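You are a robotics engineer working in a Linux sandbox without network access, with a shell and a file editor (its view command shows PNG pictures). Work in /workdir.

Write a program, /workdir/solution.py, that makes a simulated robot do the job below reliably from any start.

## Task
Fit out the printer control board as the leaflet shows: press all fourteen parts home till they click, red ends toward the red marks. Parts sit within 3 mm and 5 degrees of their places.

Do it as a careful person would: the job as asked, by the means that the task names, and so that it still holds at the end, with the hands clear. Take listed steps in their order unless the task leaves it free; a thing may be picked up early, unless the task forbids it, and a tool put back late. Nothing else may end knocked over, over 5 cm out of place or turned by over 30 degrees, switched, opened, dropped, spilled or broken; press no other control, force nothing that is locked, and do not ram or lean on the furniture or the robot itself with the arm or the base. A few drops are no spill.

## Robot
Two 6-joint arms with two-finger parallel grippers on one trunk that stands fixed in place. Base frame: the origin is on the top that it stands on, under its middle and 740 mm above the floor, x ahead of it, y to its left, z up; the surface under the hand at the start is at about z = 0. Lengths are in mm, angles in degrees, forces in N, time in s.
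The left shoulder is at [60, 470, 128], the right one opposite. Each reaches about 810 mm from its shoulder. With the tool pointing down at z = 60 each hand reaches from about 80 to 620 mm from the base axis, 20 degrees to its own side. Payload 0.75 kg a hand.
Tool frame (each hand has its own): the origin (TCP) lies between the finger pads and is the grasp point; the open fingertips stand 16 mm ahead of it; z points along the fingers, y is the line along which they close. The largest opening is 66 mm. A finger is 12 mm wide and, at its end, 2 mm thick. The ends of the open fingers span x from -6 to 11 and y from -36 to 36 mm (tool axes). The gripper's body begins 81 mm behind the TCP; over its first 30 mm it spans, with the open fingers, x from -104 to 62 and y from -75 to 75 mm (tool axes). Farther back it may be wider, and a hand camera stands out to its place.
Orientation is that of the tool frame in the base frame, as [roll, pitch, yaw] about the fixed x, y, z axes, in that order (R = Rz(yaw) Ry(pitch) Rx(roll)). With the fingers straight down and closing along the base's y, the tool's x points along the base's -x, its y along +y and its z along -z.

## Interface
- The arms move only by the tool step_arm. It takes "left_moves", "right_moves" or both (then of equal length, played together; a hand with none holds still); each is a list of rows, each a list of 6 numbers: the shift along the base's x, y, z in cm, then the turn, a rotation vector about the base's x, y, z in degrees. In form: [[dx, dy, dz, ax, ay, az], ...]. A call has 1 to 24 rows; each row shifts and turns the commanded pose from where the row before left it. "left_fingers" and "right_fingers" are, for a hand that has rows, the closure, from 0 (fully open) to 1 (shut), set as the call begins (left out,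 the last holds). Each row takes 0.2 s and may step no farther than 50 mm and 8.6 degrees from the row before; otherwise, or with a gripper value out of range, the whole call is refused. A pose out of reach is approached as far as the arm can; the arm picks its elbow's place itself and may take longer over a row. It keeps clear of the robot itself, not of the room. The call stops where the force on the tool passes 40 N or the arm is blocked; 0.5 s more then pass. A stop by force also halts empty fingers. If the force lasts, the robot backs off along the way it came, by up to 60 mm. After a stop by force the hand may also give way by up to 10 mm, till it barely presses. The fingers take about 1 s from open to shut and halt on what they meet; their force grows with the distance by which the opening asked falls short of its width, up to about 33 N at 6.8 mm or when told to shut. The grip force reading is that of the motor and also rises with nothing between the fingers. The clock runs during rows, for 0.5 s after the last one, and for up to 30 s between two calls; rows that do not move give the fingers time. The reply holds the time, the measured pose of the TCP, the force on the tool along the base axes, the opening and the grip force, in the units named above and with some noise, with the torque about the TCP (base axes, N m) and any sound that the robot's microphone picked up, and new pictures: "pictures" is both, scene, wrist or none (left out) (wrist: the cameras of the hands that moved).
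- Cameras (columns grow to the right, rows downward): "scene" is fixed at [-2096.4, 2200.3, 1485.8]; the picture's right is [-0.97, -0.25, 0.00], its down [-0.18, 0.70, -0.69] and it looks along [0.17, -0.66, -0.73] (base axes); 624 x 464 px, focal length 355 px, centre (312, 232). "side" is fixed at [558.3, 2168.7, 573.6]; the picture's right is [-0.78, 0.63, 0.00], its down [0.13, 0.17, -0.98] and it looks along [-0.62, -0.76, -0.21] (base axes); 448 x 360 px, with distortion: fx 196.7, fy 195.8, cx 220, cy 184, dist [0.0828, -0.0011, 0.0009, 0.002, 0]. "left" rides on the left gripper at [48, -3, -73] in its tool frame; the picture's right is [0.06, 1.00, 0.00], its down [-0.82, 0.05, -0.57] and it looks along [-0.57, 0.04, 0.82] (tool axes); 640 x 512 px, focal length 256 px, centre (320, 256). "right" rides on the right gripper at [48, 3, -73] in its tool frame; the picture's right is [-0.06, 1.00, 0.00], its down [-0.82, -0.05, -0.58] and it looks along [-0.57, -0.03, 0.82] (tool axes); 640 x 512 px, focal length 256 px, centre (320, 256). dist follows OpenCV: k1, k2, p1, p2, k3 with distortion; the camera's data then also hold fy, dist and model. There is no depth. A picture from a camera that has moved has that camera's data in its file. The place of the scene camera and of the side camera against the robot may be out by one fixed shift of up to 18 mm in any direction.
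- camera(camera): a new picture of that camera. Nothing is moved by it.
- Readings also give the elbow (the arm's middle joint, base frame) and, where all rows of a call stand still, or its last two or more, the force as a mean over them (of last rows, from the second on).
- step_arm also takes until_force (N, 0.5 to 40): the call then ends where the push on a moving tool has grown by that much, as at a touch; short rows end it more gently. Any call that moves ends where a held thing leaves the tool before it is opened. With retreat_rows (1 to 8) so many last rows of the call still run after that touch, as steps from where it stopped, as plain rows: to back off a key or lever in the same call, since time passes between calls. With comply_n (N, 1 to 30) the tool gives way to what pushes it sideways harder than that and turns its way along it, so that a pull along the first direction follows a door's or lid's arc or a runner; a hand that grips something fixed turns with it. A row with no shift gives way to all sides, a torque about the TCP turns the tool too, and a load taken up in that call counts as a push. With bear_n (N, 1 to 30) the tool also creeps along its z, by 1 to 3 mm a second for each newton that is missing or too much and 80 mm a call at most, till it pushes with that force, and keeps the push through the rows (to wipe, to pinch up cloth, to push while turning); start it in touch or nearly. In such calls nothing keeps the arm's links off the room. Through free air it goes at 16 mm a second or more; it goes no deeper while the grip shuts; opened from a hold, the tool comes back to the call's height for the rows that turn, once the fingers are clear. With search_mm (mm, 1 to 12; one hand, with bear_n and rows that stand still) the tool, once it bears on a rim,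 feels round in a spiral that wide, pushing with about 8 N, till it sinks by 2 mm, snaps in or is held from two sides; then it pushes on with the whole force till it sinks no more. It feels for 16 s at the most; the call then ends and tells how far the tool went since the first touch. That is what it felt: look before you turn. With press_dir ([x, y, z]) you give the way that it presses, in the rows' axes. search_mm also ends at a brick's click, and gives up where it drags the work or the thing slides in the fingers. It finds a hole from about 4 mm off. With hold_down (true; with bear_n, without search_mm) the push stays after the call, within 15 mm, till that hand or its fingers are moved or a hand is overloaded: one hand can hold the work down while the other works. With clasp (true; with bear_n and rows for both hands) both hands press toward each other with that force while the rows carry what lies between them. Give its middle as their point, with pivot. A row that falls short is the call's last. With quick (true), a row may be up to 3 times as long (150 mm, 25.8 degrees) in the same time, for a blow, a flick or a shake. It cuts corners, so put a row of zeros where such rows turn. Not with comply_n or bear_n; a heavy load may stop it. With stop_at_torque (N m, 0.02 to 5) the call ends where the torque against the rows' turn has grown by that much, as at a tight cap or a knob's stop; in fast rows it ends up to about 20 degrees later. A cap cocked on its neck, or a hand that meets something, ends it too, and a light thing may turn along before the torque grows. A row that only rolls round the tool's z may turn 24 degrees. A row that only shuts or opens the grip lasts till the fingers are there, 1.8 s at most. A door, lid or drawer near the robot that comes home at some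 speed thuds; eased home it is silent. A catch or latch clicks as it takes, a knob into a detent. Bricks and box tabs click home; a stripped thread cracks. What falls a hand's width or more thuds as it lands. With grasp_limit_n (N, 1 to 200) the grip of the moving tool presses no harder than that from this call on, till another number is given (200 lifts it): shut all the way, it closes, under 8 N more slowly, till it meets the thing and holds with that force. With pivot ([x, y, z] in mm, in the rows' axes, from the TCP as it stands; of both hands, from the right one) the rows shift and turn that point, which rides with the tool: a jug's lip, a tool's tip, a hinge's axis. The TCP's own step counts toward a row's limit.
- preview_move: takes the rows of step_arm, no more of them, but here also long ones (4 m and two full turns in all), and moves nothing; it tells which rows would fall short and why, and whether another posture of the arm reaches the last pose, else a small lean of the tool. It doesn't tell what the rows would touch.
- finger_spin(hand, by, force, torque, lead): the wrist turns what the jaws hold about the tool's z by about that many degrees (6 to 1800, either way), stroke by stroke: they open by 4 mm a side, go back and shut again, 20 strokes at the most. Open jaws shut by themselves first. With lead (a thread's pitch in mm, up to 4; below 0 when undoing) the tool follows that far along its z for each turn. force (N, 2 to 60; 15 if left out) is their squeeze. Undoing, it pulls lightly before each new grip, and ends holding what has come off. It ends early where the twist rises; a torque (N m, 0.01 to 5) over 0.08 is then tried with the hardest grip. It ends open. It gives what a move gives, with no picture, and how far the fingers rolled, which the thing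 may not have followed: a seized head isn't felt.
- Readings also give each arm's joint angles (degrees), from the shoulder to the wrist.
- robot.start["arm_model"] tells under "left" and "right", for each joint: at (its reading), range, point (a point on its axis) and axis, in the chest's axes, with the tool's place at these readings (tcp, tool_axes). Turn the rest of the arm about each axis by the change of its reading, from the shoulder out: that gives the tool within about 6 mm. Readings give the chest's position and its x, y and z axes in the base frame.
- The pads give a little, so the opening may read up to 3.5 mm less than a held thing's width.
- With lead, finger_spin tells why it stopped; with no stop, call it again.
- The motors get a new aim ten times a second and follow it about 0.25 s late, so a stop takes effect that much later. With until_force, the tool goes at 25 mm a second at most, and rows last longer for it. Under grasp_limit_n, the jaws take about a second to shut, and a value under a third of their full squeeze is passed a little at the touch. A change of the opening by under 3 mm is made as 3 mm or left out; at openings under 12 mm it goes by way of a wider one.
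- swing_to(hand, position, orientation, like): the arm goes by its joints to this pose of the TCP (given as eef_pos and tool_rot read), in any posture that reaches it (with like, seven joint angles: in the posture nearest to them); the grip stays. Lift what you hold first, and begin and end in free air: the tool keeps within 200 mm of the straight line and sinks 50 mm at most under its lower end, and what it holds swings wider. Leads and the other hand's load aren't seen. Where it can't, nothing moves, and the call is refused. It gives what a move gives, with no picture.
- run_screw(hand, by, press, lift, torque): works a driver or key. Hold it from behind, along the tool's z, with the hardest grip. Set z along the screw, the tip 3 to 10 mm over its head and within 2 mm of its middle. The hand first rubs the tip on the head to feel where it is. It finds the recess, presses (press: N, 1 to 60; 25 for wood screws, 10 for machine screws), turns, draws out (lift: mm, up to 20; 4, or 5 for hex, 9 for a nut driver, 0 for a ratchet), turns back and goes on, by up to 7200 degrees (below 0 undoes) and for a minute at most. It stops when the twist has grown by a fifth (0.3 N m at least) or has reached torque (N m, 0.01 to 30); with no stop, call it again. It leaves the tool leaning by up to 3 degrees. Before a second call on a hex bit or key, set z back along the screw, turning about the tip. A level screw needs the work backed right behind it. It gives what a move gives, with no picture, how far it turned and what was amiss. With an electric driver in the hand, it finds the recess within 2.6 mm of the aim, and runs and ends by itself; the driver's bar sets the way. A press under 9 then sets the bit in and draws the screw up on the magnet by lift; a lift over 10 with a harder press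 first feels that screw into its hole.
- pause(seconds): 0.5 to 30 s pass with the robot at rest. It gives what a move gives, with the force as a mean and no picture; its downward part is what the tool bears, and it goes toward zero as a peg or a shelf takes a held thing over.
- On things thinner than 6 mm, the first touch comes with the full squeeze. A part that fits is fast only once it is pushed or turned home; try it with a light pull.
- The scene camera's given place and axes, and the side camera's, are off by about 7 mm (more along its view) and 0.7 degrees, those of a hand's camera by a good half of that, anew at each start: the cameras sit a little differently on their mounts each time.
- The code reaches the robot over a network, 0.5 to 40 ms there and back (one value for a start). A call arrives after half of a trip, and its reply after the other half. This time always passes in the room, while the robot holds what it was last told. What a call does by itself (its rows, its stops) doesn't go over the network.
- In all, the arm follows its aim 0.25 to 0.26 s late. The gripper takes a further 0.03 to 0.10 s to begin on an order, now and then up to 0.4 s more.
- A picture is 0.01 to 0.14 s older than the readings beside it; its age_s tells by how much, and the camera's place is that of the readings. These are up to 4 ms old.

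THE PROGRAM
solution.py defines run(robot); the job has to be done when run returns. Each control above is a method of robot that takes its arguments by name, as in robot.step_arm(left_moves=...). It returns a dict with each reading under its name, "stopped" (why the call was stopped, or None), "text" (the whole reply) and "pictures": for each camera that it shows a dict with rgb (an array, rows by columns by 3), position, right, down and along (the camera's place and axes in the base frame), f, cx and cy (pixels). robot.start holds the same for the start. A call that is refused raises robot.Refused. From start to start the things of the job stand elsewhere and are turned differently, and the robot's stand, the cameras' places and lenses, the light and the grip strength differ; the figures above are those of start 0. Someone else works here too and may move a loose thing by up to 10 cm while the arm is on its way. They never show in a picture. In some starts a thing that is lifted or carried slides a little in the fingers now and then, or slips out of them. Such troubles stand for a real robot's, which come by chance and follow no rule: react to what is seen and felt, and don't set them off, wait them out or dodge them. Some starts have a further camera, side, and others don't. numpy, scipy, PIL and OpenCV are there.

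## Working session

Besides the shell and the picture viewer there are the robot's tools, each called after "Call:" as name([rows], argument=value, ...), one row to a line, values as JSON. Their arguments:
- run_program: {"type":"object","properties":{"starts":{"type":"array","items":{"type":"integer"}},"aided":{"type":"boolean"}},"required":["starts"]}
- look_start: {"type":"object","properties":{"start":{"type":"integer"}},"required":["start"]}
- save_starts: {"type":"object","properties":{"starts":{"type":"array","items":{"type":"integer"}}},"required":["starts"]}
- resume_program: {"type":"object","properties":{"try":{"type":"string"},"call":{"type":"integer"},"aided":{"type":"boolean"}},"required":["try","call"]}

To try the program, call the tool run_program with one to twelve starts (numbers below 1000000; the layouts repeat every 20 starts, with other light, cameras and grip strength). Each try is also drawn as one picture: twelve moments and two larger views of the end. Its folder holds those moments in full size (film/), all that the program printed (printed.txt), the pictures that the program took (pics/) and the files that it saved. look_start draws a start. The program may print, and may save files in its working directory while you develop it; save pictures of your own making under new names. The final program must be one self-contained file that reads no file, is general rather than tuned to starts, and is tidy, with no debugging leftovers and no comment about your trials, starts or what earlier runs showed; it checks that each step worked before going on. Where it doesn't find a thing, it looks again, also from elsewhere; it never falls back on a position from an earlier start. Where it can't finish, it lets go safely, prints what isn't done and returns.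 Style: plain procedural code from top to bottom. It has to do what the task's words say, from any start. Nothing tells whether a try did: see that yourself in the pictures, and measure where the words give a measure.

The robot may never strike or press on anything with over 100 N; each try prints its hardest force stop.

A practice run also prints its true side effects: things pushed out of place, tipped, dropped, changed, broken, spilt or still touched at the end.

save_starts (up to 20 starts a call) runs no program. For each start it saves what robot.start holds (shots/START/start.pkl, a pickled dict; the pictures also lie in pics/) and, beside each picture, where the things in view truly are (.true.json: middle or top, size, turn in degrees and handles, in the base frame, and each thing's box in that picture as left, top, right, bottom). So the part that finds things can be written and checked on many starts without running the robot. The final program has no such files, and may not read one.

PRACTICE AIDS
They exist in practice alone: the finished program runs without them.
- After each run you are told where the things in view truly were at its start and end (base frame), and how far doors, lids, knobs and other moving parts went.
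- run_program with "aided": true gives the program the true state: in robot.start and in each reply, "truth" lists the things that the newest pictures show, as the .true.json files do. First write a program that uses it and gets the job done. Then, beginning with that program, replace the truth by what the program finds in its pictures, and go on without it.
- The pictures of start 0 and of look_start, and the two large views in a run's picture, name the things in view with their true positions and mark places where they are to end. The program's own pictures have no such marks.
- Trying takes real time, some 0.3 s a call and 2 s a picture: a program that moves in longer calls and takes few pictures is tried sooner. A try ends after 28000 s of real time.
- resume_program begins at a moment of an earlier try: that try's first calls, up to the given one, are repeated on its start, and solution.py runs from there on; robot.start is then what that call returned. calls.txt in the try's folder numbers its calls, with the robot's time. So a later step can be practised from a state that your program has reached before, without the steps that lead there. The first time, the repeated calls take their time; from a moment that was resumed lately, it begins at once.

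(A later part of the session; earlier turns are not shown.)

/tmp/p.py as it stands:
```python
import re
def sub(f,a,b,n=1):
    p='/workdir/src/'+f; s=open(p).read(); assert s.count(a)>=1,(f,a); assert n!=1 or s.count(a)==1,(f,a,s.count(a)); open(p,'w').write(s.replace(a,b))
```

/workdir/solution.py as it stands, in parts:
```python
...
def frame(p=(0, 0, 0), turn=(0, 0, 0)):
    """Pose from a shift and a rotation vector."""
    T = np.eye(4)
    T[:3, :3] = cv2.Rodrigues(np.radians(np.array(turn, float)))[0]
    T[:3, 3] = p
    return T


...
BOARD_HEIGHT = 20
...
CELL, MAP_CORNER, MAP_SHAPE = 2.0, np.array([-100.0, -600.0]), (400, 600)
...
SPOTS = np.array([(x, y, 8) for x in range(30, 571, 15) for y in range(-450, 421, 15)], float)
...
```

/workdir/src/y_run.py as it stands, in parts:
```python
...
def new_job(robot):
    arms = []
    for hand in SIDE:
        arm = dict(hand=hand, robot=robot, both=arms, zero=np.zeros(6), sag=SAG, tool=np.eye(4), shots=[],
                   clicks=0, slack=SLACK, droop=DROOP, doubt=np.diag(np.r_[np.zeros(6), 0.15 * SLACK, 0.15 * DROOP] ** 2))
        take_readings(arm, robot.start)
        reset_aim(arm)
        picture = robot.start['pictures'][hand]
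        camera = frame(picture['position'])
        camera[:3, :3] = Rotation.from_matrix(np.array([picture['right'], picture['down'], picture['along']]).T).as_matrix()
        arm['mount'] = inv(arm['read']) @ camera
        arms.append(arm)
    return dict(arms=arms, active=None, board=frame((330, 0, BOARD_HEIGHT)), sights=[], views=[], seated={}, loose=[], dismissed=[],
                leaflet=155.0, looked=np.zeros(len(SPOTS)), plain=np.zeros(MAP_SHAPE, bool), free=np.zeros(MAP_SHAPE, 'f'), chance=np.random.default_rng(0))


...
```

```bash
cd /workdir && cat src/f_space.py src/g_calib.py
```

```text
# Keeping clear of things.

TIP = np.array([3.3, 0, 16])


def lattice(low, high, step):
    """Points on the faces of a box."""
    axes = [np.linspace(a, b, int((b - a) / step) + 2) for a, b in zip(low, high)]
    points = np.stack(np.meshgrid(*axes), -1).reshape(-1, 3)
    return points[((points == low) | (points == high)).any(1)]


BODY = np.vstack([lattice((-28, -75, -100), (16, 75, -70), 16), lattice((-105, -22, -128), (-60, 22, -78), 16),
                  lattice((-127, -22, -140), (-112, 22, -112), 16), lattice((38, -7, -92), (62, 7, -68), 13),
                  lattice((-35, -35, -235), (35, 35, -110), 36)])
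FINGER = np.array([(x, y, 16 - d) for d in (0, 3, 6, 10, 14, 19, 25, 32, 40, 50, 60)
                   for x in np.linspace(-1.6 - 0.38 * d, 8.3 + 0.194 * d + 7 * (d > 55), 4) for y in (0.105 * d, min(1.5 + 0.44 * d, 24))])


def finger_points(gap):
    return np.vstack([(FINGER + (0, gap / 2, 0)) * (1, s, 1) for s in (-1, 1)])


def bounds(solids, T):
    """The boxes round some solids, each as the inverse of its middle's pose and its half sizes."""
    return [(inv(T @ frame((s[0].min(0) + s[0].max(0)) / 2)), np.ptp(s[0], axis=0) / 2) for s in solids]


def part_bounds(kind, T):
    size = np.array(KINDS[kind]['size'])
    return [(inv(T @ frame((0, 0, size[2] / 2))), size / 2)]


def obstacles(job, but=None):
    """Boxes round the board, the fixtures, the mast and the parts."""
    boxes = bounds([s for s in BOARD if np.ptp(s[0][:, 2]) > 1] + FIXTURES, job['board']) + bounds([PLATE], raised(job['board'], -2.6))
    boxes += bounds(MAST, np.eye(4))
    for kind, T in job['seated'].values():
        boxes += bounds(KINDS[kind]['solids'], job['board'] @ T)
    for part in job['loose']:
        if part is not but:
            boxes += part_bounds(part['kind'], part['pose'])
    return np.array([b[0] for b in boxes]), np.array([b[1] for b in boxes])


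def floor_of(job):
    return job['board'][2, 3] - BOARD_HEIGHT


def ground_under(job, points):
    """The height of the level surface under each point."""
    places, heights = apply(inv(job['board']), points)[:, :2], np.full(len(points), -BOARD_HEIGHT * 1.0)
    for corners, _, _ in MATS + [PLATE] + BOARD[:2]:
        heights[((places > corners[:, :2].min(0)) & (places < corners[:, :2].max(0))).all(1)] = corners[:, 2].max()
    return job['board'][2, 3] + heights


def grounded(job, kind, T):
    """The part's pose at the height where it touches the surface under it, and how far it may lean there."""
    corners = outline_of(kind, T)
    ground = ground_under(job, corners)
    if np.ptp(ground) > 4:
        ground = np.full(len(corners), np.median(ground))
    return raised(T, -(corners[:, 2] - ground).min() - np.ptp(ground) / 3), 1 + 2.5 * np.ptp(ground)


def distances(boxes, points):
    """How far each point is from the nearest box."""
    poses, halves = boxes
    low, high = points.min(0), points.max(0)
    centres = -np.einsum('bji,bj->bi', poses[:, :3, :3], poses[:, :3, 3])
    near = norm(centres - np.clip(centres, low, high), axis=1) < norm(halves, axis=1) + 30
    if not near.any():
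        return np.full(len(points), 30.0)
    beyond = abs(points @ poses[near, :3, :3].transpose(0, 2, 1) + poses[near, None, :3, 3]) - halves[near, None]
    return np.minimum((norm(np.maximum(beyond, 0), axis=2) + np.minimum(beyond.max(2), 0)).min(0), 30)


def from_leaflet(job, points):
    """How far each point is in front of the plane that the leaflet leans in."""
    x, _, z = apply(inv(job['board']), points).T
    return 0.81 * (job['leaflet'] - x) + 0.59 * (z + BOARD_HEIGHT)


def room(job, boxes, T, gap):
    """The least room round the fingers, and round the rest of the hand."""
    tips, body = apply(T, finger_points(gap)), apply(T, BODY)
    body_room = min(distances(boxes, body).min(), from_leaflet(job, body).min(), body[:, 2].min() - floor_of(job) - 3)
    low = body[body[:, 2] < floor_of(job) + 40]
    if len(low):
        body_room = min(body_room, np.maximum(on_map(job['free'], low), low[:, 2] - floor_of(job) - 25).min())
    return distances(boxes, tips).min(), body_room


def strain(job, arm, q):
    """Grows as a joint nears the end of its range, the elbow the wall on the right, or the forearm the mast;
    over 1 the pose is not to be used."""
    _, _, elbow, _, wrist, _ = linkage(arm['hand'], q)[0]
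    forearm = np.linspace(elbow, wrist, 12)
    from_mast = norm(forearm - np.clip(forearm, MAST[1][0].min(0), MAST[1][0].max(0)), axis=1).min()
    return max((50 - q[2]) / 22, (q[1] - 55) / 11, (q[4] - 105) / 15, (25 - q[4]) / 15, (abs(q[5]) - 150) / 16, (abs(q[3]) - 120) / 40,
               (q[2] - 150) / 15, (abs(q[0]) - 100) / 20, (job['board'][1, 3] - 630 - elbow[1]) / 40, (62 - from_mast) / 32, 0)


def drawn_in(arm, T):
    """The pose, shifted toward the shoulder as far as the arm's reach asks."""
    wrist = T[:3, 3] - HAND * T[:3, 2] - [60, 470 * SIDE[arm['hand']], 128]
    over = 1 - np.sqrt(max(590 ** 2 - wrist[2] ** 2, 1)) / norm(wrist[:2])
    return frame((*(-max(over, 0) * wrist[:2]), 0)) @ T


def travel(job, arm, T, picture=False, **options):
    """Takes the hand up, across and down to a pose, above everything on the table."""
    boxes, now = obstacles(job), true_pose(arm)
    outline = np.vstack([finger_points(66), BODY])
    best = None
    for height in (85, 115, 150, 200):
        a, b = (drawn_in(arm, raised(P, max(0, floor_of(job) + height - apply(P, outline)[:, 2].min()))) for P in (now, T))
        across = arc(readings_for(arm, a), readings_for(arm, b))
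        points = np.vstack([apply(true_pose(arm, q), outline[::3]) for q in across])
        margin = min(distances(boxes, points[points[:, 0] < 120]).min() if points[:, 0].min() < 120 else 30,
                     from_leaflet(job, points).min(), points[:, 2].min() - floor_of(job) - 55)
        if best is None or margin > best[0] + 2:
            best = margin, line(arm, now, a, 14) + across + line(arm, b, T, 14)
        if margin > 20:
            break
    return drive(arm, np.clip(best[1], -JOINT_ENDS, JOINT_ENDS), picture, 3 if picture else 1, **options)


def downward(place, yaw, tilt=0, roll=0):
    """A tool pose with its fingers down and its fingertips at a place."""
    return frame(place, (0, 0, yaw)) @ frame(turn=(0, 180 + tilt, 0)) @ frame(turn=(roll, 0, 0)) @ frame(-TIP)


def park(job, arm):
    home = downward((215, 400 * SIDE[arm['hand']], 220), 0)
    if norm(true_pose(arm)[:3, 3] - home[:3, 3]) > 60:
        travel(job, arm, home)


def take_turn(job, arm):
    """Gets the other arm out of this one's way."""
    job['active'] = arm
    for other in arm['both']:
        if other is not arm:
            park(job, other)


# A map of the table, in cells.

CELL, MAP_CORNER, MAP_SHAPE = 2.0, np.array([-100.0, -600.0]), (400, 600)
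MAP_PLACES = np.moveaxis(np.indices(MAP_SHAPE), 0, -1) * CELL + MAP_CORNER


def on_map(table, points):
    cells = np.clip(np.round((points[..., :2] - MAP_CORNER) / CELL), 0, np.array(MAP_SHAPE) - 1).astype(int)
    return table[cells[..., 0], cells[..., 1]]


# Pictures, and measuring the arms against the board.

def take_shot(arm):
    """The picture in the last reply, or else a new one."""
    if arm['hand'] not in (arm['reply'].get('pictures') or {}):
        play(arm, REST * 2, picture=True)
    picture = arm['reply']['pictures'][arm['hand']]
    rgb, f, cx, cy = picture['rgb'], picture['f'], picture['cx'], picture['cy']
    if picture.get('dist') is not None:
        lenses = [np.array([[f, 0, cx - 0.5], [0, fy, cy - 0.5], [0, 0, 1.0]]) for fy in (picture.get('fy', f), f)]
        rgb = cv2.undistort(rgb, lenses[0], np.array(picture['dist'], float), None, lenses[1])
    return place_shot(arm, dict(rgb=rgb.astype('f'), lens=np.array([f, cx, cy], float), q=arm['q'], gap=arm['gap']))


def place_shot(arm, shot):
    """Sets where the camera was and what the fingers hide."""
    shot['pose'] = true_pose(arm, shot['q']) @ arm['mount']
    shot['up'] = shot['pose'][2, :3]
    shot['hidden'] = grow(cover_of(shot, [(fingers(shot['gap']) + knuckles(shot['gap']), inv(arm['mount']))]), 3)
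    return shot


def measure_mount(arm, shots):
    """Finds the camera's place on the hand from the fingers' outline in these pictures."""
    T = inv(arm['mount'])
    dark = [cv2.resize(np.clip(1 - np.ptp(s['rgb'], axis=2) / 14, -1, 1).clip(max=np.clip((100 - s['rgb'].max(2)) / 25, -1, 1)),
                       None, fx=0.5, fy=0.5, interpolation=cv2.INTER_AREA) for s in shots]
    found = []
    for along in range(-24, 25, 3):
        guess = frame((0, 0, along)) @ T
        match = 0
        for shot, darkness in zip(shots, dark):
            height, width = shot['hidden'].shape
            drawn = (render([(fingers(shot['gap']), guess)], shot['lens'], (0, 0, width, height), 0.5, shot['up'])[1] > 0).astype('f')
            outline = drawn - cv2.GaussianBlur(drawn, (0, 0), 5)
            match = match + cv2.matchTemplate(np.pad(darkness, 14, 'edge'), outline, cv2.TM_CCORR) / norm(outline)
        _, score, _, at = cv2.minMaxLoc(match)
        found.append((score, frame((*(2 * (np.array(at) - 14) / shots[0]['lens'][0] * apply(guess, (0, 0, -5))[2]), 0)) @ guess))
    T = max(found, key=lambda f: f[0])[1]
    for reaches in ((12, 8, 5), (4, 3, 2), (2, 2)):
        total, weighted = np.diag(np.full(6, 0.01)), np.zeros(6)
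        for shot in shots:
            bare = dict(shot, hidden=grow(cover_of(shot, [(knuckles(shot['gap']), T)]), 4))
            fitted, score, information = fit_pose(bare, fingers(shot['gap']), T, [3, 3, 3, 2, 2, 2], reaches, own_colours=True)
            total, weighted = total + information * score, weighted + information * score @ twist(inv(T) @ fitted)
        x = np.linalg.solve(total, weighted)
        T = T @ frame(x[:3], x[3:])
    arm['mount'] = inv(T)


def turn_columns(T, places, axes):
    """How a pose moves, in its own frame, for a degree about each of these axes."""
    return np.c_[np.radians(np.cross(axes, T[:3, 3] - places)) @ T[:3, :3], axes @ T[:3, :3]].T


def calibrate(job):
    """Fits the joints' zeros, their sag, the tools' offsets and the board's place to all sights of the board."""
    spread = np.r_[[300, 300, 1.5, 0.1, 0.1, 30], [3, 1.5, 1.5, 3, 3, 3, 0.01, 0.05, 0.15, 0.2, 0.2, 0.01, 1, 1, 1.5, 0.5, 0.5, 0.5] * 2]
    for _ in range(4):
        board = job['board']
        H = np.diag(spread ** -2)
        b = H @ np.concatenate([[0, 0, BOARD_HEIGHT - board[2, 3], *-twist(board)[3:5], 0]]
                               + [np.r_[-arm['zero'], SAG - arm['sag'], -twist(arm['tool'])] for arm in job['arms']])
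        for index, q, seen, weight in job['sights']:
            arm = job['arms'][index]
            load, tool = weights(arm['hand'], q), true_pose(arm, q)
            places, axes, _ = linkage(arm['hand'], q + arm['zero'] + arm['sag'] * load)
            miss = twist(inv(board) @ tool @ arm['mount'] @ seen)
            joints = turn_columns(board, places, axes)
            J = np.zeros((6, len(spread)))
            J[:, :6] = np.eye(6)
            J[:, 6 + 18 * index:24 + 18 * index] = -np.c_[joints, joints * load, np.vstack([board[:3, :3].T @ tool[:3, :3], np.zeros((3, 3))]),
                                                         turn_columns(board, tool[:3, 3], tool[:3, :3].T)]
            weight = weight / (1 + miss @ weight @ miss / 30) ** (0.5 * (len(job['sights']) > 4))
            H, b = H + J.T @ weight @ J, b + J.T @ weight @ miss
        x = np.linalg.solve(H, b)
        job['board'] = board @ frame(x[:3], x[3:6])
        for arm, y in zip(job['arms'], x[6:].reshape(2, 18)):
            arm.update(zero=arm['zero'] + y[:6], sag=arm['sag'] + y[6:12], tool=arm['tool'] @ frame(y[12:15], y[15:]))


def board_solids(job):
    return BOARD + [solid for kind, T in job['seated'].values() for solid in moved(KINDS[kind]['solids'], T)]


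def sight_board(job, arm, shot, guesses, reaches, spread):
    """Fits the board in a picture and keeps the sight for calibration. Gives its pose in the camera, or None."""
    best = None, 0, None
    for guess in guesses:
        best = max(best, fit_pose(shot, board_solids(job), guess, spread, reaches), key=lambda fit: fit[1])
        if best[1] > 0.6:
            break
    if best[1] < 0.42:
        return None
    noise = inv(best[2] + np.diag(np.array(spread) ** -2.0) / 100) + np.diag([0.5, 0.5, 0.5, 0.15, 0.15, 0.1]) ** 2
    job['sights'].append((int(arm is job['arms'][1]), shot['q'], best[0], inv(noise)))
    return best[0]


def search_board(job, arm, shot, places):
    seen = sight_board(job, arm, shot, search_pose(shot, BOARD, GROUND, places), (8, 5, 3, 2), [30, 30, 30, 8, 8, 8])
    if seen is not None:
        if len(job['sights']) == 1:
            found = twist(shot['pose'] @ seen)
            job['board'] = frame((*found[:2], BOARD_HEIGHT), (0, 0, found[5]))
        calibrate(job)
    return seen is not None


def around(T):
    return [T @ frame((x, y, 0)) for x, y in ((0, 0), (30, 0), (-30, 0), (0, 30), (0, -30))]


def viewing(arm, target, distance, yaw, tilt, roll=0, slant=20):
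    """The tool pose from which the camera has a place at this distance, so many degrees off the fingers' direction."""
    T = downward((0, 0, 0), yaw, tilt, roll)
    ray = np.array([-np.sin(np.radians(slant)), 0, np.cos(np.radians(slant))])
    return frame(target - apply(T, arm['mount'][:3, 3] + distance * ray)) @ T


def usable_view(job, arm, boxes, T, height):
    return (strain(job, arm, backward(arm['hand'], T) - arm['zero']) < 0.8 and apply(T, finger_points(66))[:, 2].min() > floor_of(job) + height
            and min(room(job, boxes, T, 66)) > 20)


def find_board(job, arm):
    """Looks over the table till the board is seen."""
    side = SIDE[arm['hand']]
    for x, y, yaw in ((340, 110, 0), (280, 160, 0), (300, 260, 0), (220, 60, 0)):
        travel(job, arm, drawn_in(arm, downward((x, y * side, 190), yaw)), picture=True)
        shot = take_shot(arm)
        places = [frame((a, b, BOARD_HEIGHT)) for a in (250, 310, 370) for b in range(-240, 241, 60)]
        if job['sights']:
            places = around(job['board'])
        if search_board(job, arm, shot, places):
            return True
    return False


def measure_arm(job, arm):
    """Finds the camera's mount and the board, then views the board from postures that differ widely."""
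    shots = arm['shots']
    for closure, x in ((0.6, 290), (0.0, 330)):
        travel(job, arm, drawn_in(arm, downward((x, 130 * SIDE[arm['hand']], 200), 0, -8)), picture=True, **{arm['hand'] + '_fingers': closure})
        shots.append(take_shot(arm))
    measure_mount(arm, shots)
    if not find_board(job, arm):
        return False
    boxes, views, used = obstacles(job), [], [arm['q']]
    for distance in (190, 230, 280, 340, 400):
        views += [T for yaw in range(0, 360, 30) for tilt in (-30, -10, 10) for roll in (-20, 0, 20)
                  for T in [viewing(arm, job['board'][:3, 3], distance, yaw, tilt, roll)] if usable_view(job, arm, boxes, T, 90)]
        if len(views) > 25:
            break
    for _ in range(min(6, len(views))):
        T = views.pop(int(np.argmax([min(norm((backward(arm['hand'], T) - q) * (2, 2, 1, 1, 1, 0.4)) for q in used) for T in views])))
        travel(job, arm, T, picture=True)
        used.append(arm['q'])
        shot = take_shot(arm)
        shots.append(shot)
        search_board(job, arm, shot, around(job['board']))
    before = arm['mount']
    measure_mount(arm, shots)
    arm['tool'] = arm['tool'] @ before @ inv(arm['mount'])
    calibrate(job)
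    return True
```

```bash
cd /workdir && cat src/i_plan.py src/j_hand.py
```

```text
# Choosing grips.

def socket_poses(index):
    """A part's poses in the board's frame when it is home in this socket."""
    kind, mouth, turn = SOCKETS[index]
    turns = {'display': [0], 'processor': [0], 'driver': [0], 'knob': range(0, 360, 60)}.get(kind, [0, 180])
    return [frame(mouth, (0, 0, turn + more)) @ frame((0, 0, -KINDS[kind]['depth'])) for more in turns]


def grasps_of(kind, T):
    """Ways to hold a part that rests in this pose: the tool's pose on the part, the width there, and a cost."""
    size, up = KINDS[kind]['size'], T[2, :3]
    thin, bottom = abs(up) @ size < 8, outline_of(kind, T)[:, 2].min()
    grips = [(downward(point, 90 * (axis == 0) + turn), width, 0.4 * rank, firm)
             for rank, (axis, width, point, firm) in enumerate(KINDS[kind]['grips'])
             for turn in (range(0, 360, 15) if kind == 'knob' else (0, 180))]
    if up[2] < 0.5:
        grips += [(frame((0, 0, size[2] / 2), np.roll((0, 90 * way, 0), 2 * (abs(up[1]) > 0.5))) @ downward((0, 0, 0), turn), size[2], 3, False)
                  for way in (-1, 1) for turn in (0, 90, 180, 270)]
    grasps = []
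    for G, width, cost, firm in grips:
        if abs(up @ G[:3, 1]) > 0.3 or (cost == 3 and abs(G[2, 1]) < 0.5):
            continue
        level = np.degrees(np.arctan2(up @ G[:3, 0], -up @ G[:3, 2]))
        for lean in (0, 8, -8, 16, -16, 24, -24, 32, -32) + (-44, -47, -50, -53, -56, -59) * int(up[2] < 0.5):
            for roll in (0, 6, -6) if abs(lean) < 20 else (0,):
                hand = T @ G @ frame(TIP, (0, lean - level, 0)) @ frame(turn=(roll, 0, 0)) @ frame(-TIP)
                if kind == 'driver':
                    hand = frame(T[:3, 2] * min(abs(lean), 28) / 12) @ hand
                height = apply(hand, finger_points(width))[:, 2].min() - bottom
                hand = raised(hand, -height if thin else max(2 - height, 0))
                if apply(hand, BODY)[:, 2].min() > bottom + 6:
                    grasps.append(dict(grip=inv(T) @ hand, square=G, width=width, firm=firm and not roll, thin=thin,
                                       by_edge=kind in ('display', 'processor'), cost=cost + (min(abs(lean), 36) / 25) ** 2 + abs(roll) / 3))
    return grasps


def effort(job, arm, boxes, T, gaps, least=-1.5):
    """What it costs to have the hand in this pose, with the best of these openings; None where it cannot be with the least room asked."""
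    q = readings_for(arm, T)
    stretch = max(strain(job, arm, q), strain(job, arm, readings_for(arm, raised(T, 30))))
    if stretch > 1:
        return None
    for gap in gaps:
        tips, body = room(job, boxes, T, gap)
        if body < 4:
            return None
        if tips > 2.5:
            break
    if tips < least:
        return None
    return 2.5 * stretch ** 2 + max(2.5 - tips, 0) * 0.8 + max(14 - body, 0) * 0.2 + (gaps[0] - gap) * 0.1 + (q[5] / 200) ** 2, gap


def pick_options(job, boxes, T, grasps):
    """The grasps with which an arm can take a part from this pose. A grip on a module's thin edge needs room to go down fully."""
    options = []
    for grasp in grasps:
        for arm in [grasp['arm']] if 'arm' in grasp else job['arms']:
            found = effort(job, arm, boxes, T @ grasp['grip'], [min(grasp['width'] + more, 66) for more in (15, 10, 6)])
            if found:
                cramped = grasp['by_edge'] and found[1] < grasp['width'] + 8
                options.append(dict(grasp, arm=arm, gap=found[1], cost=grasp['cost'] + found[0] + 3 * cramped))
    return options


def socket_options(job, boxes, index, grasps):
    """The grasps with which an arm can press a part home."""
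    options = []
    for grasp in grasps:
        slant = 12 * max(grasp['grip'][2, 2] + 0.82, 0)
        if not grasp['firm'] or slant > 1.7:
            continue
        for arm in [grasp['arm']] if 'arm' in grasp else job['arms']:
            ways = [dict(grasp, arm=arm, index=index, home=home, cost=grasp['cost'] + found[0] + slant) for home in socket_poses(index)
                    for found in [effort(job, arm, boxes, job['board'] @ home @ grasp['grip'], [grasp['width'] + 5], 0.7)] if found]
            options += sorted(ways, key=lambda way: way['cost'])[:1]
    return sorted(options, key=lambda option: option['cost'])


def free_spots(job, boxes, clear_of):
    """Plain places near the board to set a part down on, with room round them and away from these places; the best first."""
    x, y, _ = apply(inv(job['board']), SPOTS).T
    spots = SPOTS[(x < job['leaflet'] - 50) & (abs(y) < 235) & (on_map(job['free'], SPOTS) > 20)] * (1, 1, 0) + (0, 0, floor_of(job) + 1)
    spots = np.array([spot for spot in spots if distances(boxes, spot[None] + (0, 0, 8))[0] > 29
                      and np.ptp(ground_under(job, spot + lattice((-18, -18, 0), (18, 18, 0), 18))) == 0]).reshape(-1, 3)
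    merit = np.minimum(on_map(job['free'], spots), 40) - norm(spots[:, :2] - (170, 0), axis=1) / 6
    chosen = []
    for spot in spots[np.argsort(-merit)]:
        if all(norm(spot - other) > 28 for other in chosen) and all(norm(spot - place) > 130 for place in clear_of):
            chosen.append(spot)
    return chosen[:16]


def levelled(kind, T, stand_up):
    """A part's pose turned level in its present rest, or else so far up from its side that it drops on to its pins."""
    up = max((frame(turn=rest)[2, :3] for rest, _ in RESTS[kind]), key=lambda up: up @ T[2, :3]) + (0, 0, 5 * stand_up)
    return frame(turn=Rotation.align_vectors([(0, 0, 1)], [T[:3, :3] @ up])[0].as_rotvec(degrees=True)) @ T


def from_the_top(grasps):
    return [grasp for grasp in grasps if grasp['grip'][2, 2] < -0.57]


def plan(job, part, clear_of, variety):
    """The next move for a part: a grasp, and its home or else a better place on the table to take it from.
    A part that is to be cleared away from some places does not go home yet."""
    kind, boxes = part['kind'], obstacles(job, part)
    index = next(index for index in open_sockets(job) if SOCKETS[index][0] == kind)
    grasps = [dict(grasp, cost=grasp['cost'] + variety * job['chance'].uniform(0, 0.6)) for grasp in grasps_of(kind, part['pose'])]
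    picks = sorted(pick_options(job, boxes, part['pose'], grasps), key=lambda option: option['cost'])
    best = None if clear_of else next(iter(socket_options(job, boxes, index, picks)), None)
    if not picks or (best and best['cost'] < picks[0]['cost'] + 4.5):
        return best
    stand_up = kind == 'driver' and bool(from_the_top(picks))
    level = levelled(kind, part['pose'], stand_up)
    wanted = socket_options(job, boxes, index, grasps_of(kind, level))[:8] or from_the_top(grasps)
    for spot in free_spots(job, boxes, clear_of):
        for yaw in range(0, 360, 20):
            T = grounded(job, kind, frame(spot, (0, 0, yaw)) @ frame(-middle(kind, level)) @ level)[0]
            onward = min([option['cost'] for option in pick_options(job, boxes, T, wanted)], default=30)
            for option in (from_the_top(picks) if stand_up else picks)[:24]:
                if best and option['cost'] + onward + 3 > best['cost']:
                    break
                found = effort(job, option['arm'], boxes, T @ option['grip'], [option['width'] + 8])
                if found and onward < 30 and (not best or option['cost'] + found[0] + onward + 3 < best['cost']):
                    best = dict(option, place=T, cost=option['cost'] + found[0] + onward + 3)
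    return best


# Watching a held part.

TURNS = np.r_[-40:-10:5, -10:11:2, 15:41:5]
SLIDES = np.array([(0.27 * a - 0.45 * b, 0, 0.135 * a + 0.89 * b) for a in range(-30, 31) for b in range(-8, 9)])


def edge_field(shot):
    """The picture's edges as vectors at twice their angle, each scaled by the strongest edge close to it."""
    tone = cv2.GaussianBlur(np.log(shot['rgb'] + 20), (0, 0), 0.9)
    gx, gy = cv2.Sobel(tone, -1, 1, 0) / 8, cv2.Sobel(tone, -1, 0, 1) / 8
    strength = np.sqrt((gx * gx + gy * gy).sum(2)) + 1e-6
    field = np.dstack([(gx * gx - gy * gy).sum(2), 2 * (gx * gy).sum(2)])
    return field / (strength * (cv2.dilate(strength, np.ones((5, 5))) + 0.06))[..., None]


def marks_on(shot, solids, T, scenery):
    """Points on a body that the picture shows, in the body's frame, and the edge field there."""
    own, front = (render(bodies, shot['lens'], (0, 0, *shot['hidden'].shape[::-1]), 1, shot['up'])[0] for bodies in ([(solids, T)], scenery))
    own = np.where(own > 0, own, cv2.dilate(own, np.ones((5, 5))))
    v, u = np.random.default_rng(0).permutation(np.argwhere(own > cv2.dilate(front, np.ones((5, 5)))))[:1200].T
    rays = np.c_[(np.c_[u, v] + 0.5 - shot['lens'][1:]) / shot['lens'][0], np.ones(len(u))]
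    return apply(inv(T), rays / own[v, u][:, None]), edge_field(shot)[v, u]


def slides_since(arm, held, shot):
    """The likeliest plain slide of the part since its marks were taken, and the likeliest with any turn: its new pose, the turn and the match."""
    (points, vectors), field, C = held['marks'], edge_field(shot), inv(arm['mount'])
    found = []
    for turn in TURNS:
        T = frame(TIP, (0, turn, 0)) @ frame(-TIP) @ held['pose']
        places = (apply(C @ T, points) + (SLIDES @ C[:3, :3].T)[:, None]).astype('f')
        seen = sample(field, project(shot['lens'], places) - 0.5).reshape(len(SLIDES), -1)
        lengths = norm(SLIDES, axis=1)
        matches = seen @ vectors.ravel() / (norm(seen, axis=1) * norm(vectors) + 1) - 0.008 * lengths - 0.025 * (lengths > 0.4)
        found.append(dict(pose=frame(SLIDES[matches.argmax()]) @ T, turn=turn, match=matches.max() - 0.004 * abs(turn)))
    return found[TURNS.tolist().index(0)], max(found, key=lambda slide: slide['match'])


def watch_held(job, arm, held, shot):
    """Follows the held part's pose in the hand, and notes how well it fits and whether it has turned there."""
    kind, tool, C = held['kind'], true_pose(arm, shot['q']), inv(arm['mount'])
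    scenery = [(fingers(shot['gap'] + 0.8), C)] + [(KINDS[part['kind']]['solids'], inv(shot['pose']) @ part['pose']) for part in job['loose']]
    bare = dict(shot, hidden=grow(cover_of(shot, [(knuckles(shot['gap']), C)]), 3))
    if kind == 'relay':
        bare['rgb'] = cv2.morphologyEx(shot['rgb'], cv2.MORPH_OPEN, np.ones((5, 5)))

    def fitted(pose):
        return fit_part(bare, kind, tool @ pose, scenery, loosely(pose, apply(inv(pose), TIP), (0.8, 0.4, 0.6), (0.6, 0.3, 0.6)), (4, 3, 2))

    if len(held['marks'][0]) > 600:
        slide, turning = slides_since(arm, held, shot)
        if turning['match'] - slide['match'] + 0.3 * (fitted(turning['pose'])[1] - fitted(slide['pose'])[1]) > (0.015 if held['pressed'] else 0.06):
            slide = turning
        if slide['match'] > 0.36:
            held.update(pose=slide['pose'], turned=held['turned'] or abs(slide['turn']) > 3)
        else:
            held['fit'] = 0
    T, edges, _ = fitted(held['pose'])
    if edges > max(held['fit'], 0.44):
        held.update(pose=inv(tool) @ T, fit=edges)
    held['marks'] = marks_on(shot, KINDS[kind]['solids'], C @ held['pose'], scenery)


# Taking, carrying and setting down.

def opening(arm, gap):
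    return {arm['hand'] + '_fingers': float(np.clip(1 - gap / 66, 0, 1))}


def shift_by(arm, T, step=4, **options):
    return drive(arm, line(arm, true_pose(arm), T, step), **options)


def let_go(arm, gap):
    play(arm, REST * 2, **opening(arm, gap))
    shift_by(arm, raised(true_pose(arm), 28), 6, picture=True, rest=3)


def holding(arm, held):
    return abs(arm['gap'] - held['width'] + 1.5) < 2.3


def pick(job, part, option, trusting):
    """Takes hold of a part; fingers that catch on an edge under a thin part are eased over it. Gives what is held, or None."""
    arm, kind, T = option['arm'], part['kind'], part['pose']
    take_turn(job, arm)
    above = outline_of(kind, T)[:, 2].max() + 9 - apply(T @ option['grip'], finger_points(option['gap']))[:, 2].min()
    if not travel(job, arm, raised(T @ option['grip'], above), picture=True, **opening(arm, option['gap'])):
        return None
    shot, lean = take_shot(arm), grounded(job, kind, T)[1]
    view = judge(weigh_colours(shot, floor_of(job), [(board_solids(job), inv(shot['pose']) @ job['board'])]), kind, T, lean)
    if view and view['rating'] > 4.5:
        T = blend([(T, on_table(kind, T, (1, 1, 0.6), (1, 1, 2))), (view['pose'], view['doubt'])])
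    elif not trusting and fit_part(shot, kind, T, [], on_table(kind, T, (1, 1, 0.6), (1, 1, 2)), (4, 3, 2))[1] < 0.3:
        return None
    goal = T @ option['grip']
    hover = raised(goal, 2.5 * option['thin'])
    if (settle(arm, raised(goal, above), (1.5, 4), 3) and shift_by(arm, hover) and settle(arm, hover, (1.1, 1.2), 3, TIP)
            and (not option['thin'] or shift_by(arm, raised(goal, -2), 1.5, free=False))
            and (not option['by_edge'] or trusting or true_pose(arm)[2, 3] < goal[2, 3] + 2.8)):
        play(arm, REST * 2, picture=True, **opening(arm, 0))
        if option['thin'] and arm['gap'] > option['width'] + 0.5:
            shift_by(arm, raised(true_pose(arm), 1), picture=True, rest=3, free=False)
        pose, G = inv(true_pose(arm)) @ T, option['square']
        at = apply(pose @ G, TIP)
        square = Rotation.align_vectors([(0, 1, 0)], [(pose @ G)[:3, 1]])[0].as_rotvec(degrees=True)
        held = dict(kind=kind, width=option['width'], thin=option['thin'], pose=frame(at * (1, 0, 1), square) @ frame(-at) @ pose,
                    marks=[[]], fit=0, turned=False, pressed=False)
        if holding(arm, held):
            forget(job, part)
            watch_held(job, arm, held, take_shot(arm))
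            if not held['fit']:
                carry(job, arm, held, raised(T, 25))
            return held
    let_go(arm, option['gap'])
    return None


def carry(job, arm, held, place):
    """Takes the held part to a pose and looks at it there. Gives the picture, or None where it did not get there in the grip."""
    for _ in range(3):
        arrived = travel(job, arm, place @ inv(held['pose']), picture=True)
        if not holding(arm, held):
            return None
        if arrived:
            shot = take_shot(arm)
            watch_held(job, arm, held, shot)
            return shot
    return None


def set_down(job, arm, held, place):
    """Sets the held part down on the table in this pose and lists it there. Where it has left the hand, the table is due for a new survey."""
    if arm['gap'] > 2.5:
        carry(job, arm, held, raised(place, 20))
    goal = place @ inv(held['pose'])
    if arm['gap'] > 2.5 and shift_by(arm, raised(goal, 3)) and settle(arm, raised(goal, 3), (2, 1.5), 2):
        shift_by(arm, raised(goal, -2), 1.5, free=False)
    if arm['gap'] > 2.5:
        let_go(arm, arm['gap'] + 10)
        job['loose'].append(dict(kind=held['kind'], pose=place, trust=20))
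    else:
        job['looked'][:] = 0


# Pressing parts home.

def board_from_here(job, shot, others):
    """The board's pose as this picture shows it."""
    seen, edges, _ = fit_pose(shot, board_solids(job), inv(shot['pose']) @ job['board'], [1.5, 1.5, 1.5, 0.4, 0.4, 0.4], (6, 4, 3, 2), others)
    return shot['pose'] @ seen if edges > 0.25 else job['board']


def bear_down(arm, **options):
    """Pushes straight down, aiming against the way that the soft joints give. A stop at the lightest touch then takes the push off."""
    J = jacobian(arm['hand'], arm['q'])[:3]
    give = J @ ((DROOP + SAG) * J[2]) * (0.25, 0.25, 1)
    pushing = play(arm, REST * 6, press_dir=(-give / norm(give)).tolist(), **options)
    for _ in range(3):
        pushing = pushing and play(arm, [[0, 0, -0.15, 0, 0, 0]] * 10, until_force=0.5)


def lower_into(arm, held, place):
    """Brings the pins down on the mouth of the socket, keeping them over it. Tells whether it moved without a stop."""
    goal, depth, pins = place @ inv(held['pose']), KINDS[held['kind']]['depth'], held['pose'][:3, 3]
    return (shift_by(arm, raised(goal, depth + 3), 2) and settle(arm, raised(goal, depth + 3), (0.5, 1.5), 5, pins)
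            and shift_by(arm, raised(goal, depth - 2.5), 1.5, free=False) and settle(arm, raised(goal, depth - 2.5), (0.6, 30), 2, pins, False))


def in_socket(arm, held, place):
    off = twist(inv(place) @ true_pose(arm) @ held['pose'])
    return holding(arm, held) and off[2] < KINDS[held['kind']]['depth'] - 2.5 and norm(off[:2]) < 3 and norm(off[3:]) < 9


def press_again(arm, held, place):
    """Lets a part straighten in its socket, takes a new grip on it there and pushes harder."""
    play(arm, REST * 2, **opening(arm, held['width'] + 5))
    settle(arm, raised(place, 1) @ inv(held['pose']), (0.7, 1), 3, TIP)
    play(arm, REST * 2, **opening(arm, 0))
    if holding(arm, held):
        bear_down(arm, bear_n=28)


def straighten(arm, held, place):
    """Turns a part on blades back square, where the push has left it askew in the play of its socket.
    Only half of a tilt is taken back, since the rest lies between the part and the pads."""
    now = true_pose(arm) @ held['pose']
    askew = twist(inv(place) @ now)[3:]
    if norm(askew) > 2:
        settle(arm, now @ frame(turn=-askew * (0.55, 0.55, 1)) @ inv(held['pose']), (1.5, 1), 2, held['pose'][:3, 3], False)


def press_home(job, arm, held, home, tries):
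    """Brings the held part over its socket and presses it in. Tells whether it clicked."""
    kind, clicks = held['kind'], arm['clicks']
    for attempt in range(tries, tries + (1 if held['thin'] else 4)):
        shot = carry(job, arm, held, raised(job['board'] @ home, KINDS[kind]['depth'] + 9))
        if not shot or ((held['turned'] or not held['fit']) and tries < 4):
            return False
        place = board_from_here(job, shot, [(KINDS[kind]['solids'], inv(arm['mount']) @ held['pose'])]) @ home
        if not effort(job, arm, obstacles(job), place @ inv(held['pose']), [held['width'] + 1], 0):
            return False
        held['pressed'] = True
        if lower_into(arm, held, place):
            bear_down(arm, bear_n=24, search_mm=2 if held['thin'] and attempt % 3 < 2 else 3)
        if arm['clicks'] == clicks and in_socket(arm, held, place):
            bear_down(arm, bear_n=26)
        if arm['clicks'] == clicks and in_socket(arm, held, place):
            watch_held(job, arm, held, take_shot(arm))
        for _ in range(2):
            if arm['clicks'] == clicks and in_socket(arm, held, place):
                press_again(arm, held, place)
        if arm['clicks'] > clicks:
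            if kind in ('relay', 'red fuse', 'yellow fuse'):
                straighten(arm, held, place)
            let_go(arm, held['width'] + 6)
            return True
    return False
```

```bash
cd /workdir && python3 - <<'E'
import sys; sys.path.insert(0,'/tmp')
from p import sub
sub('src/y_run.py', """    return dict(arms=arms, active=None, board=frame((330, 0, BOARD_HEIGHT)), sights=[], views=[], seated={}, loose=[], dismissed=[],
                leaflet=155.0, looked=np.zeros(len(SPOTS)), plain=np.zeros(MAP_SHAPE, bool), free=np.zeros(MAP_SHAPE, 'f'), chance=np.random.default_rng(0))
""", """    return dict(arms=arms, active=None, board=frame((330, 0, BOARD_HEIGHT)), leaflet=155.0, sights=[], views=[],
                seated={}, loose=[], dismissed=[], chance=np.random.default_rng(0),
                looked=np.zeros(len(SPOTS)), plain=np.zeros(MAP_SHAPE, bool), free=np.zeros(MAP_SHAPE, 'f'))
""")
E
./mk && python3 - <<'E'
import ast,re,collections
s=open('/workdir/solution.py').read()
t=ast.parse(s)
names=[n.name for n in t.body if isinstance(n,ast.FunctionDef)]
for n in t.body:
    if isinstance(n,ast.Assign):
        for x in ast.walk(n.targets[0]):
            if isinstance(x,ast.Name): names.append(x.id)
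print('unused',[n for n in names if len(re.findall(r'\b'+n+r'\b',s))<2])
print('max line',max(map(len,s.split('\n'))))
print([w for w in ('truth','open(','pickle','imwrite','sleep','start 0','trial') if w in s])
E
cp solution.py /tmp/solution_final_b.py; md5sum solution.py
```

```text
1730 solution.py
unused []
max line 156
[]
e7c56ce450e89f838402d2610415ad61  solution.py
Traceback (most recent call last):
  File "<stdin>", line 3, in <module>
  File "/tmp/p.py", line 3, in sub
    p='/workdir/src/'+f; s=open(p).read(); assert s.count(a)>=1,(f,a); assert n!=1 or s.count(a)==1,(f,a,s.count(a)); open(p,'w').write(s.replace(a,b))
                           ~~~~^^^
FileNotFoundError: [Errno 2] No such file or directory: '/workdir/src/src/y_run.py'
```

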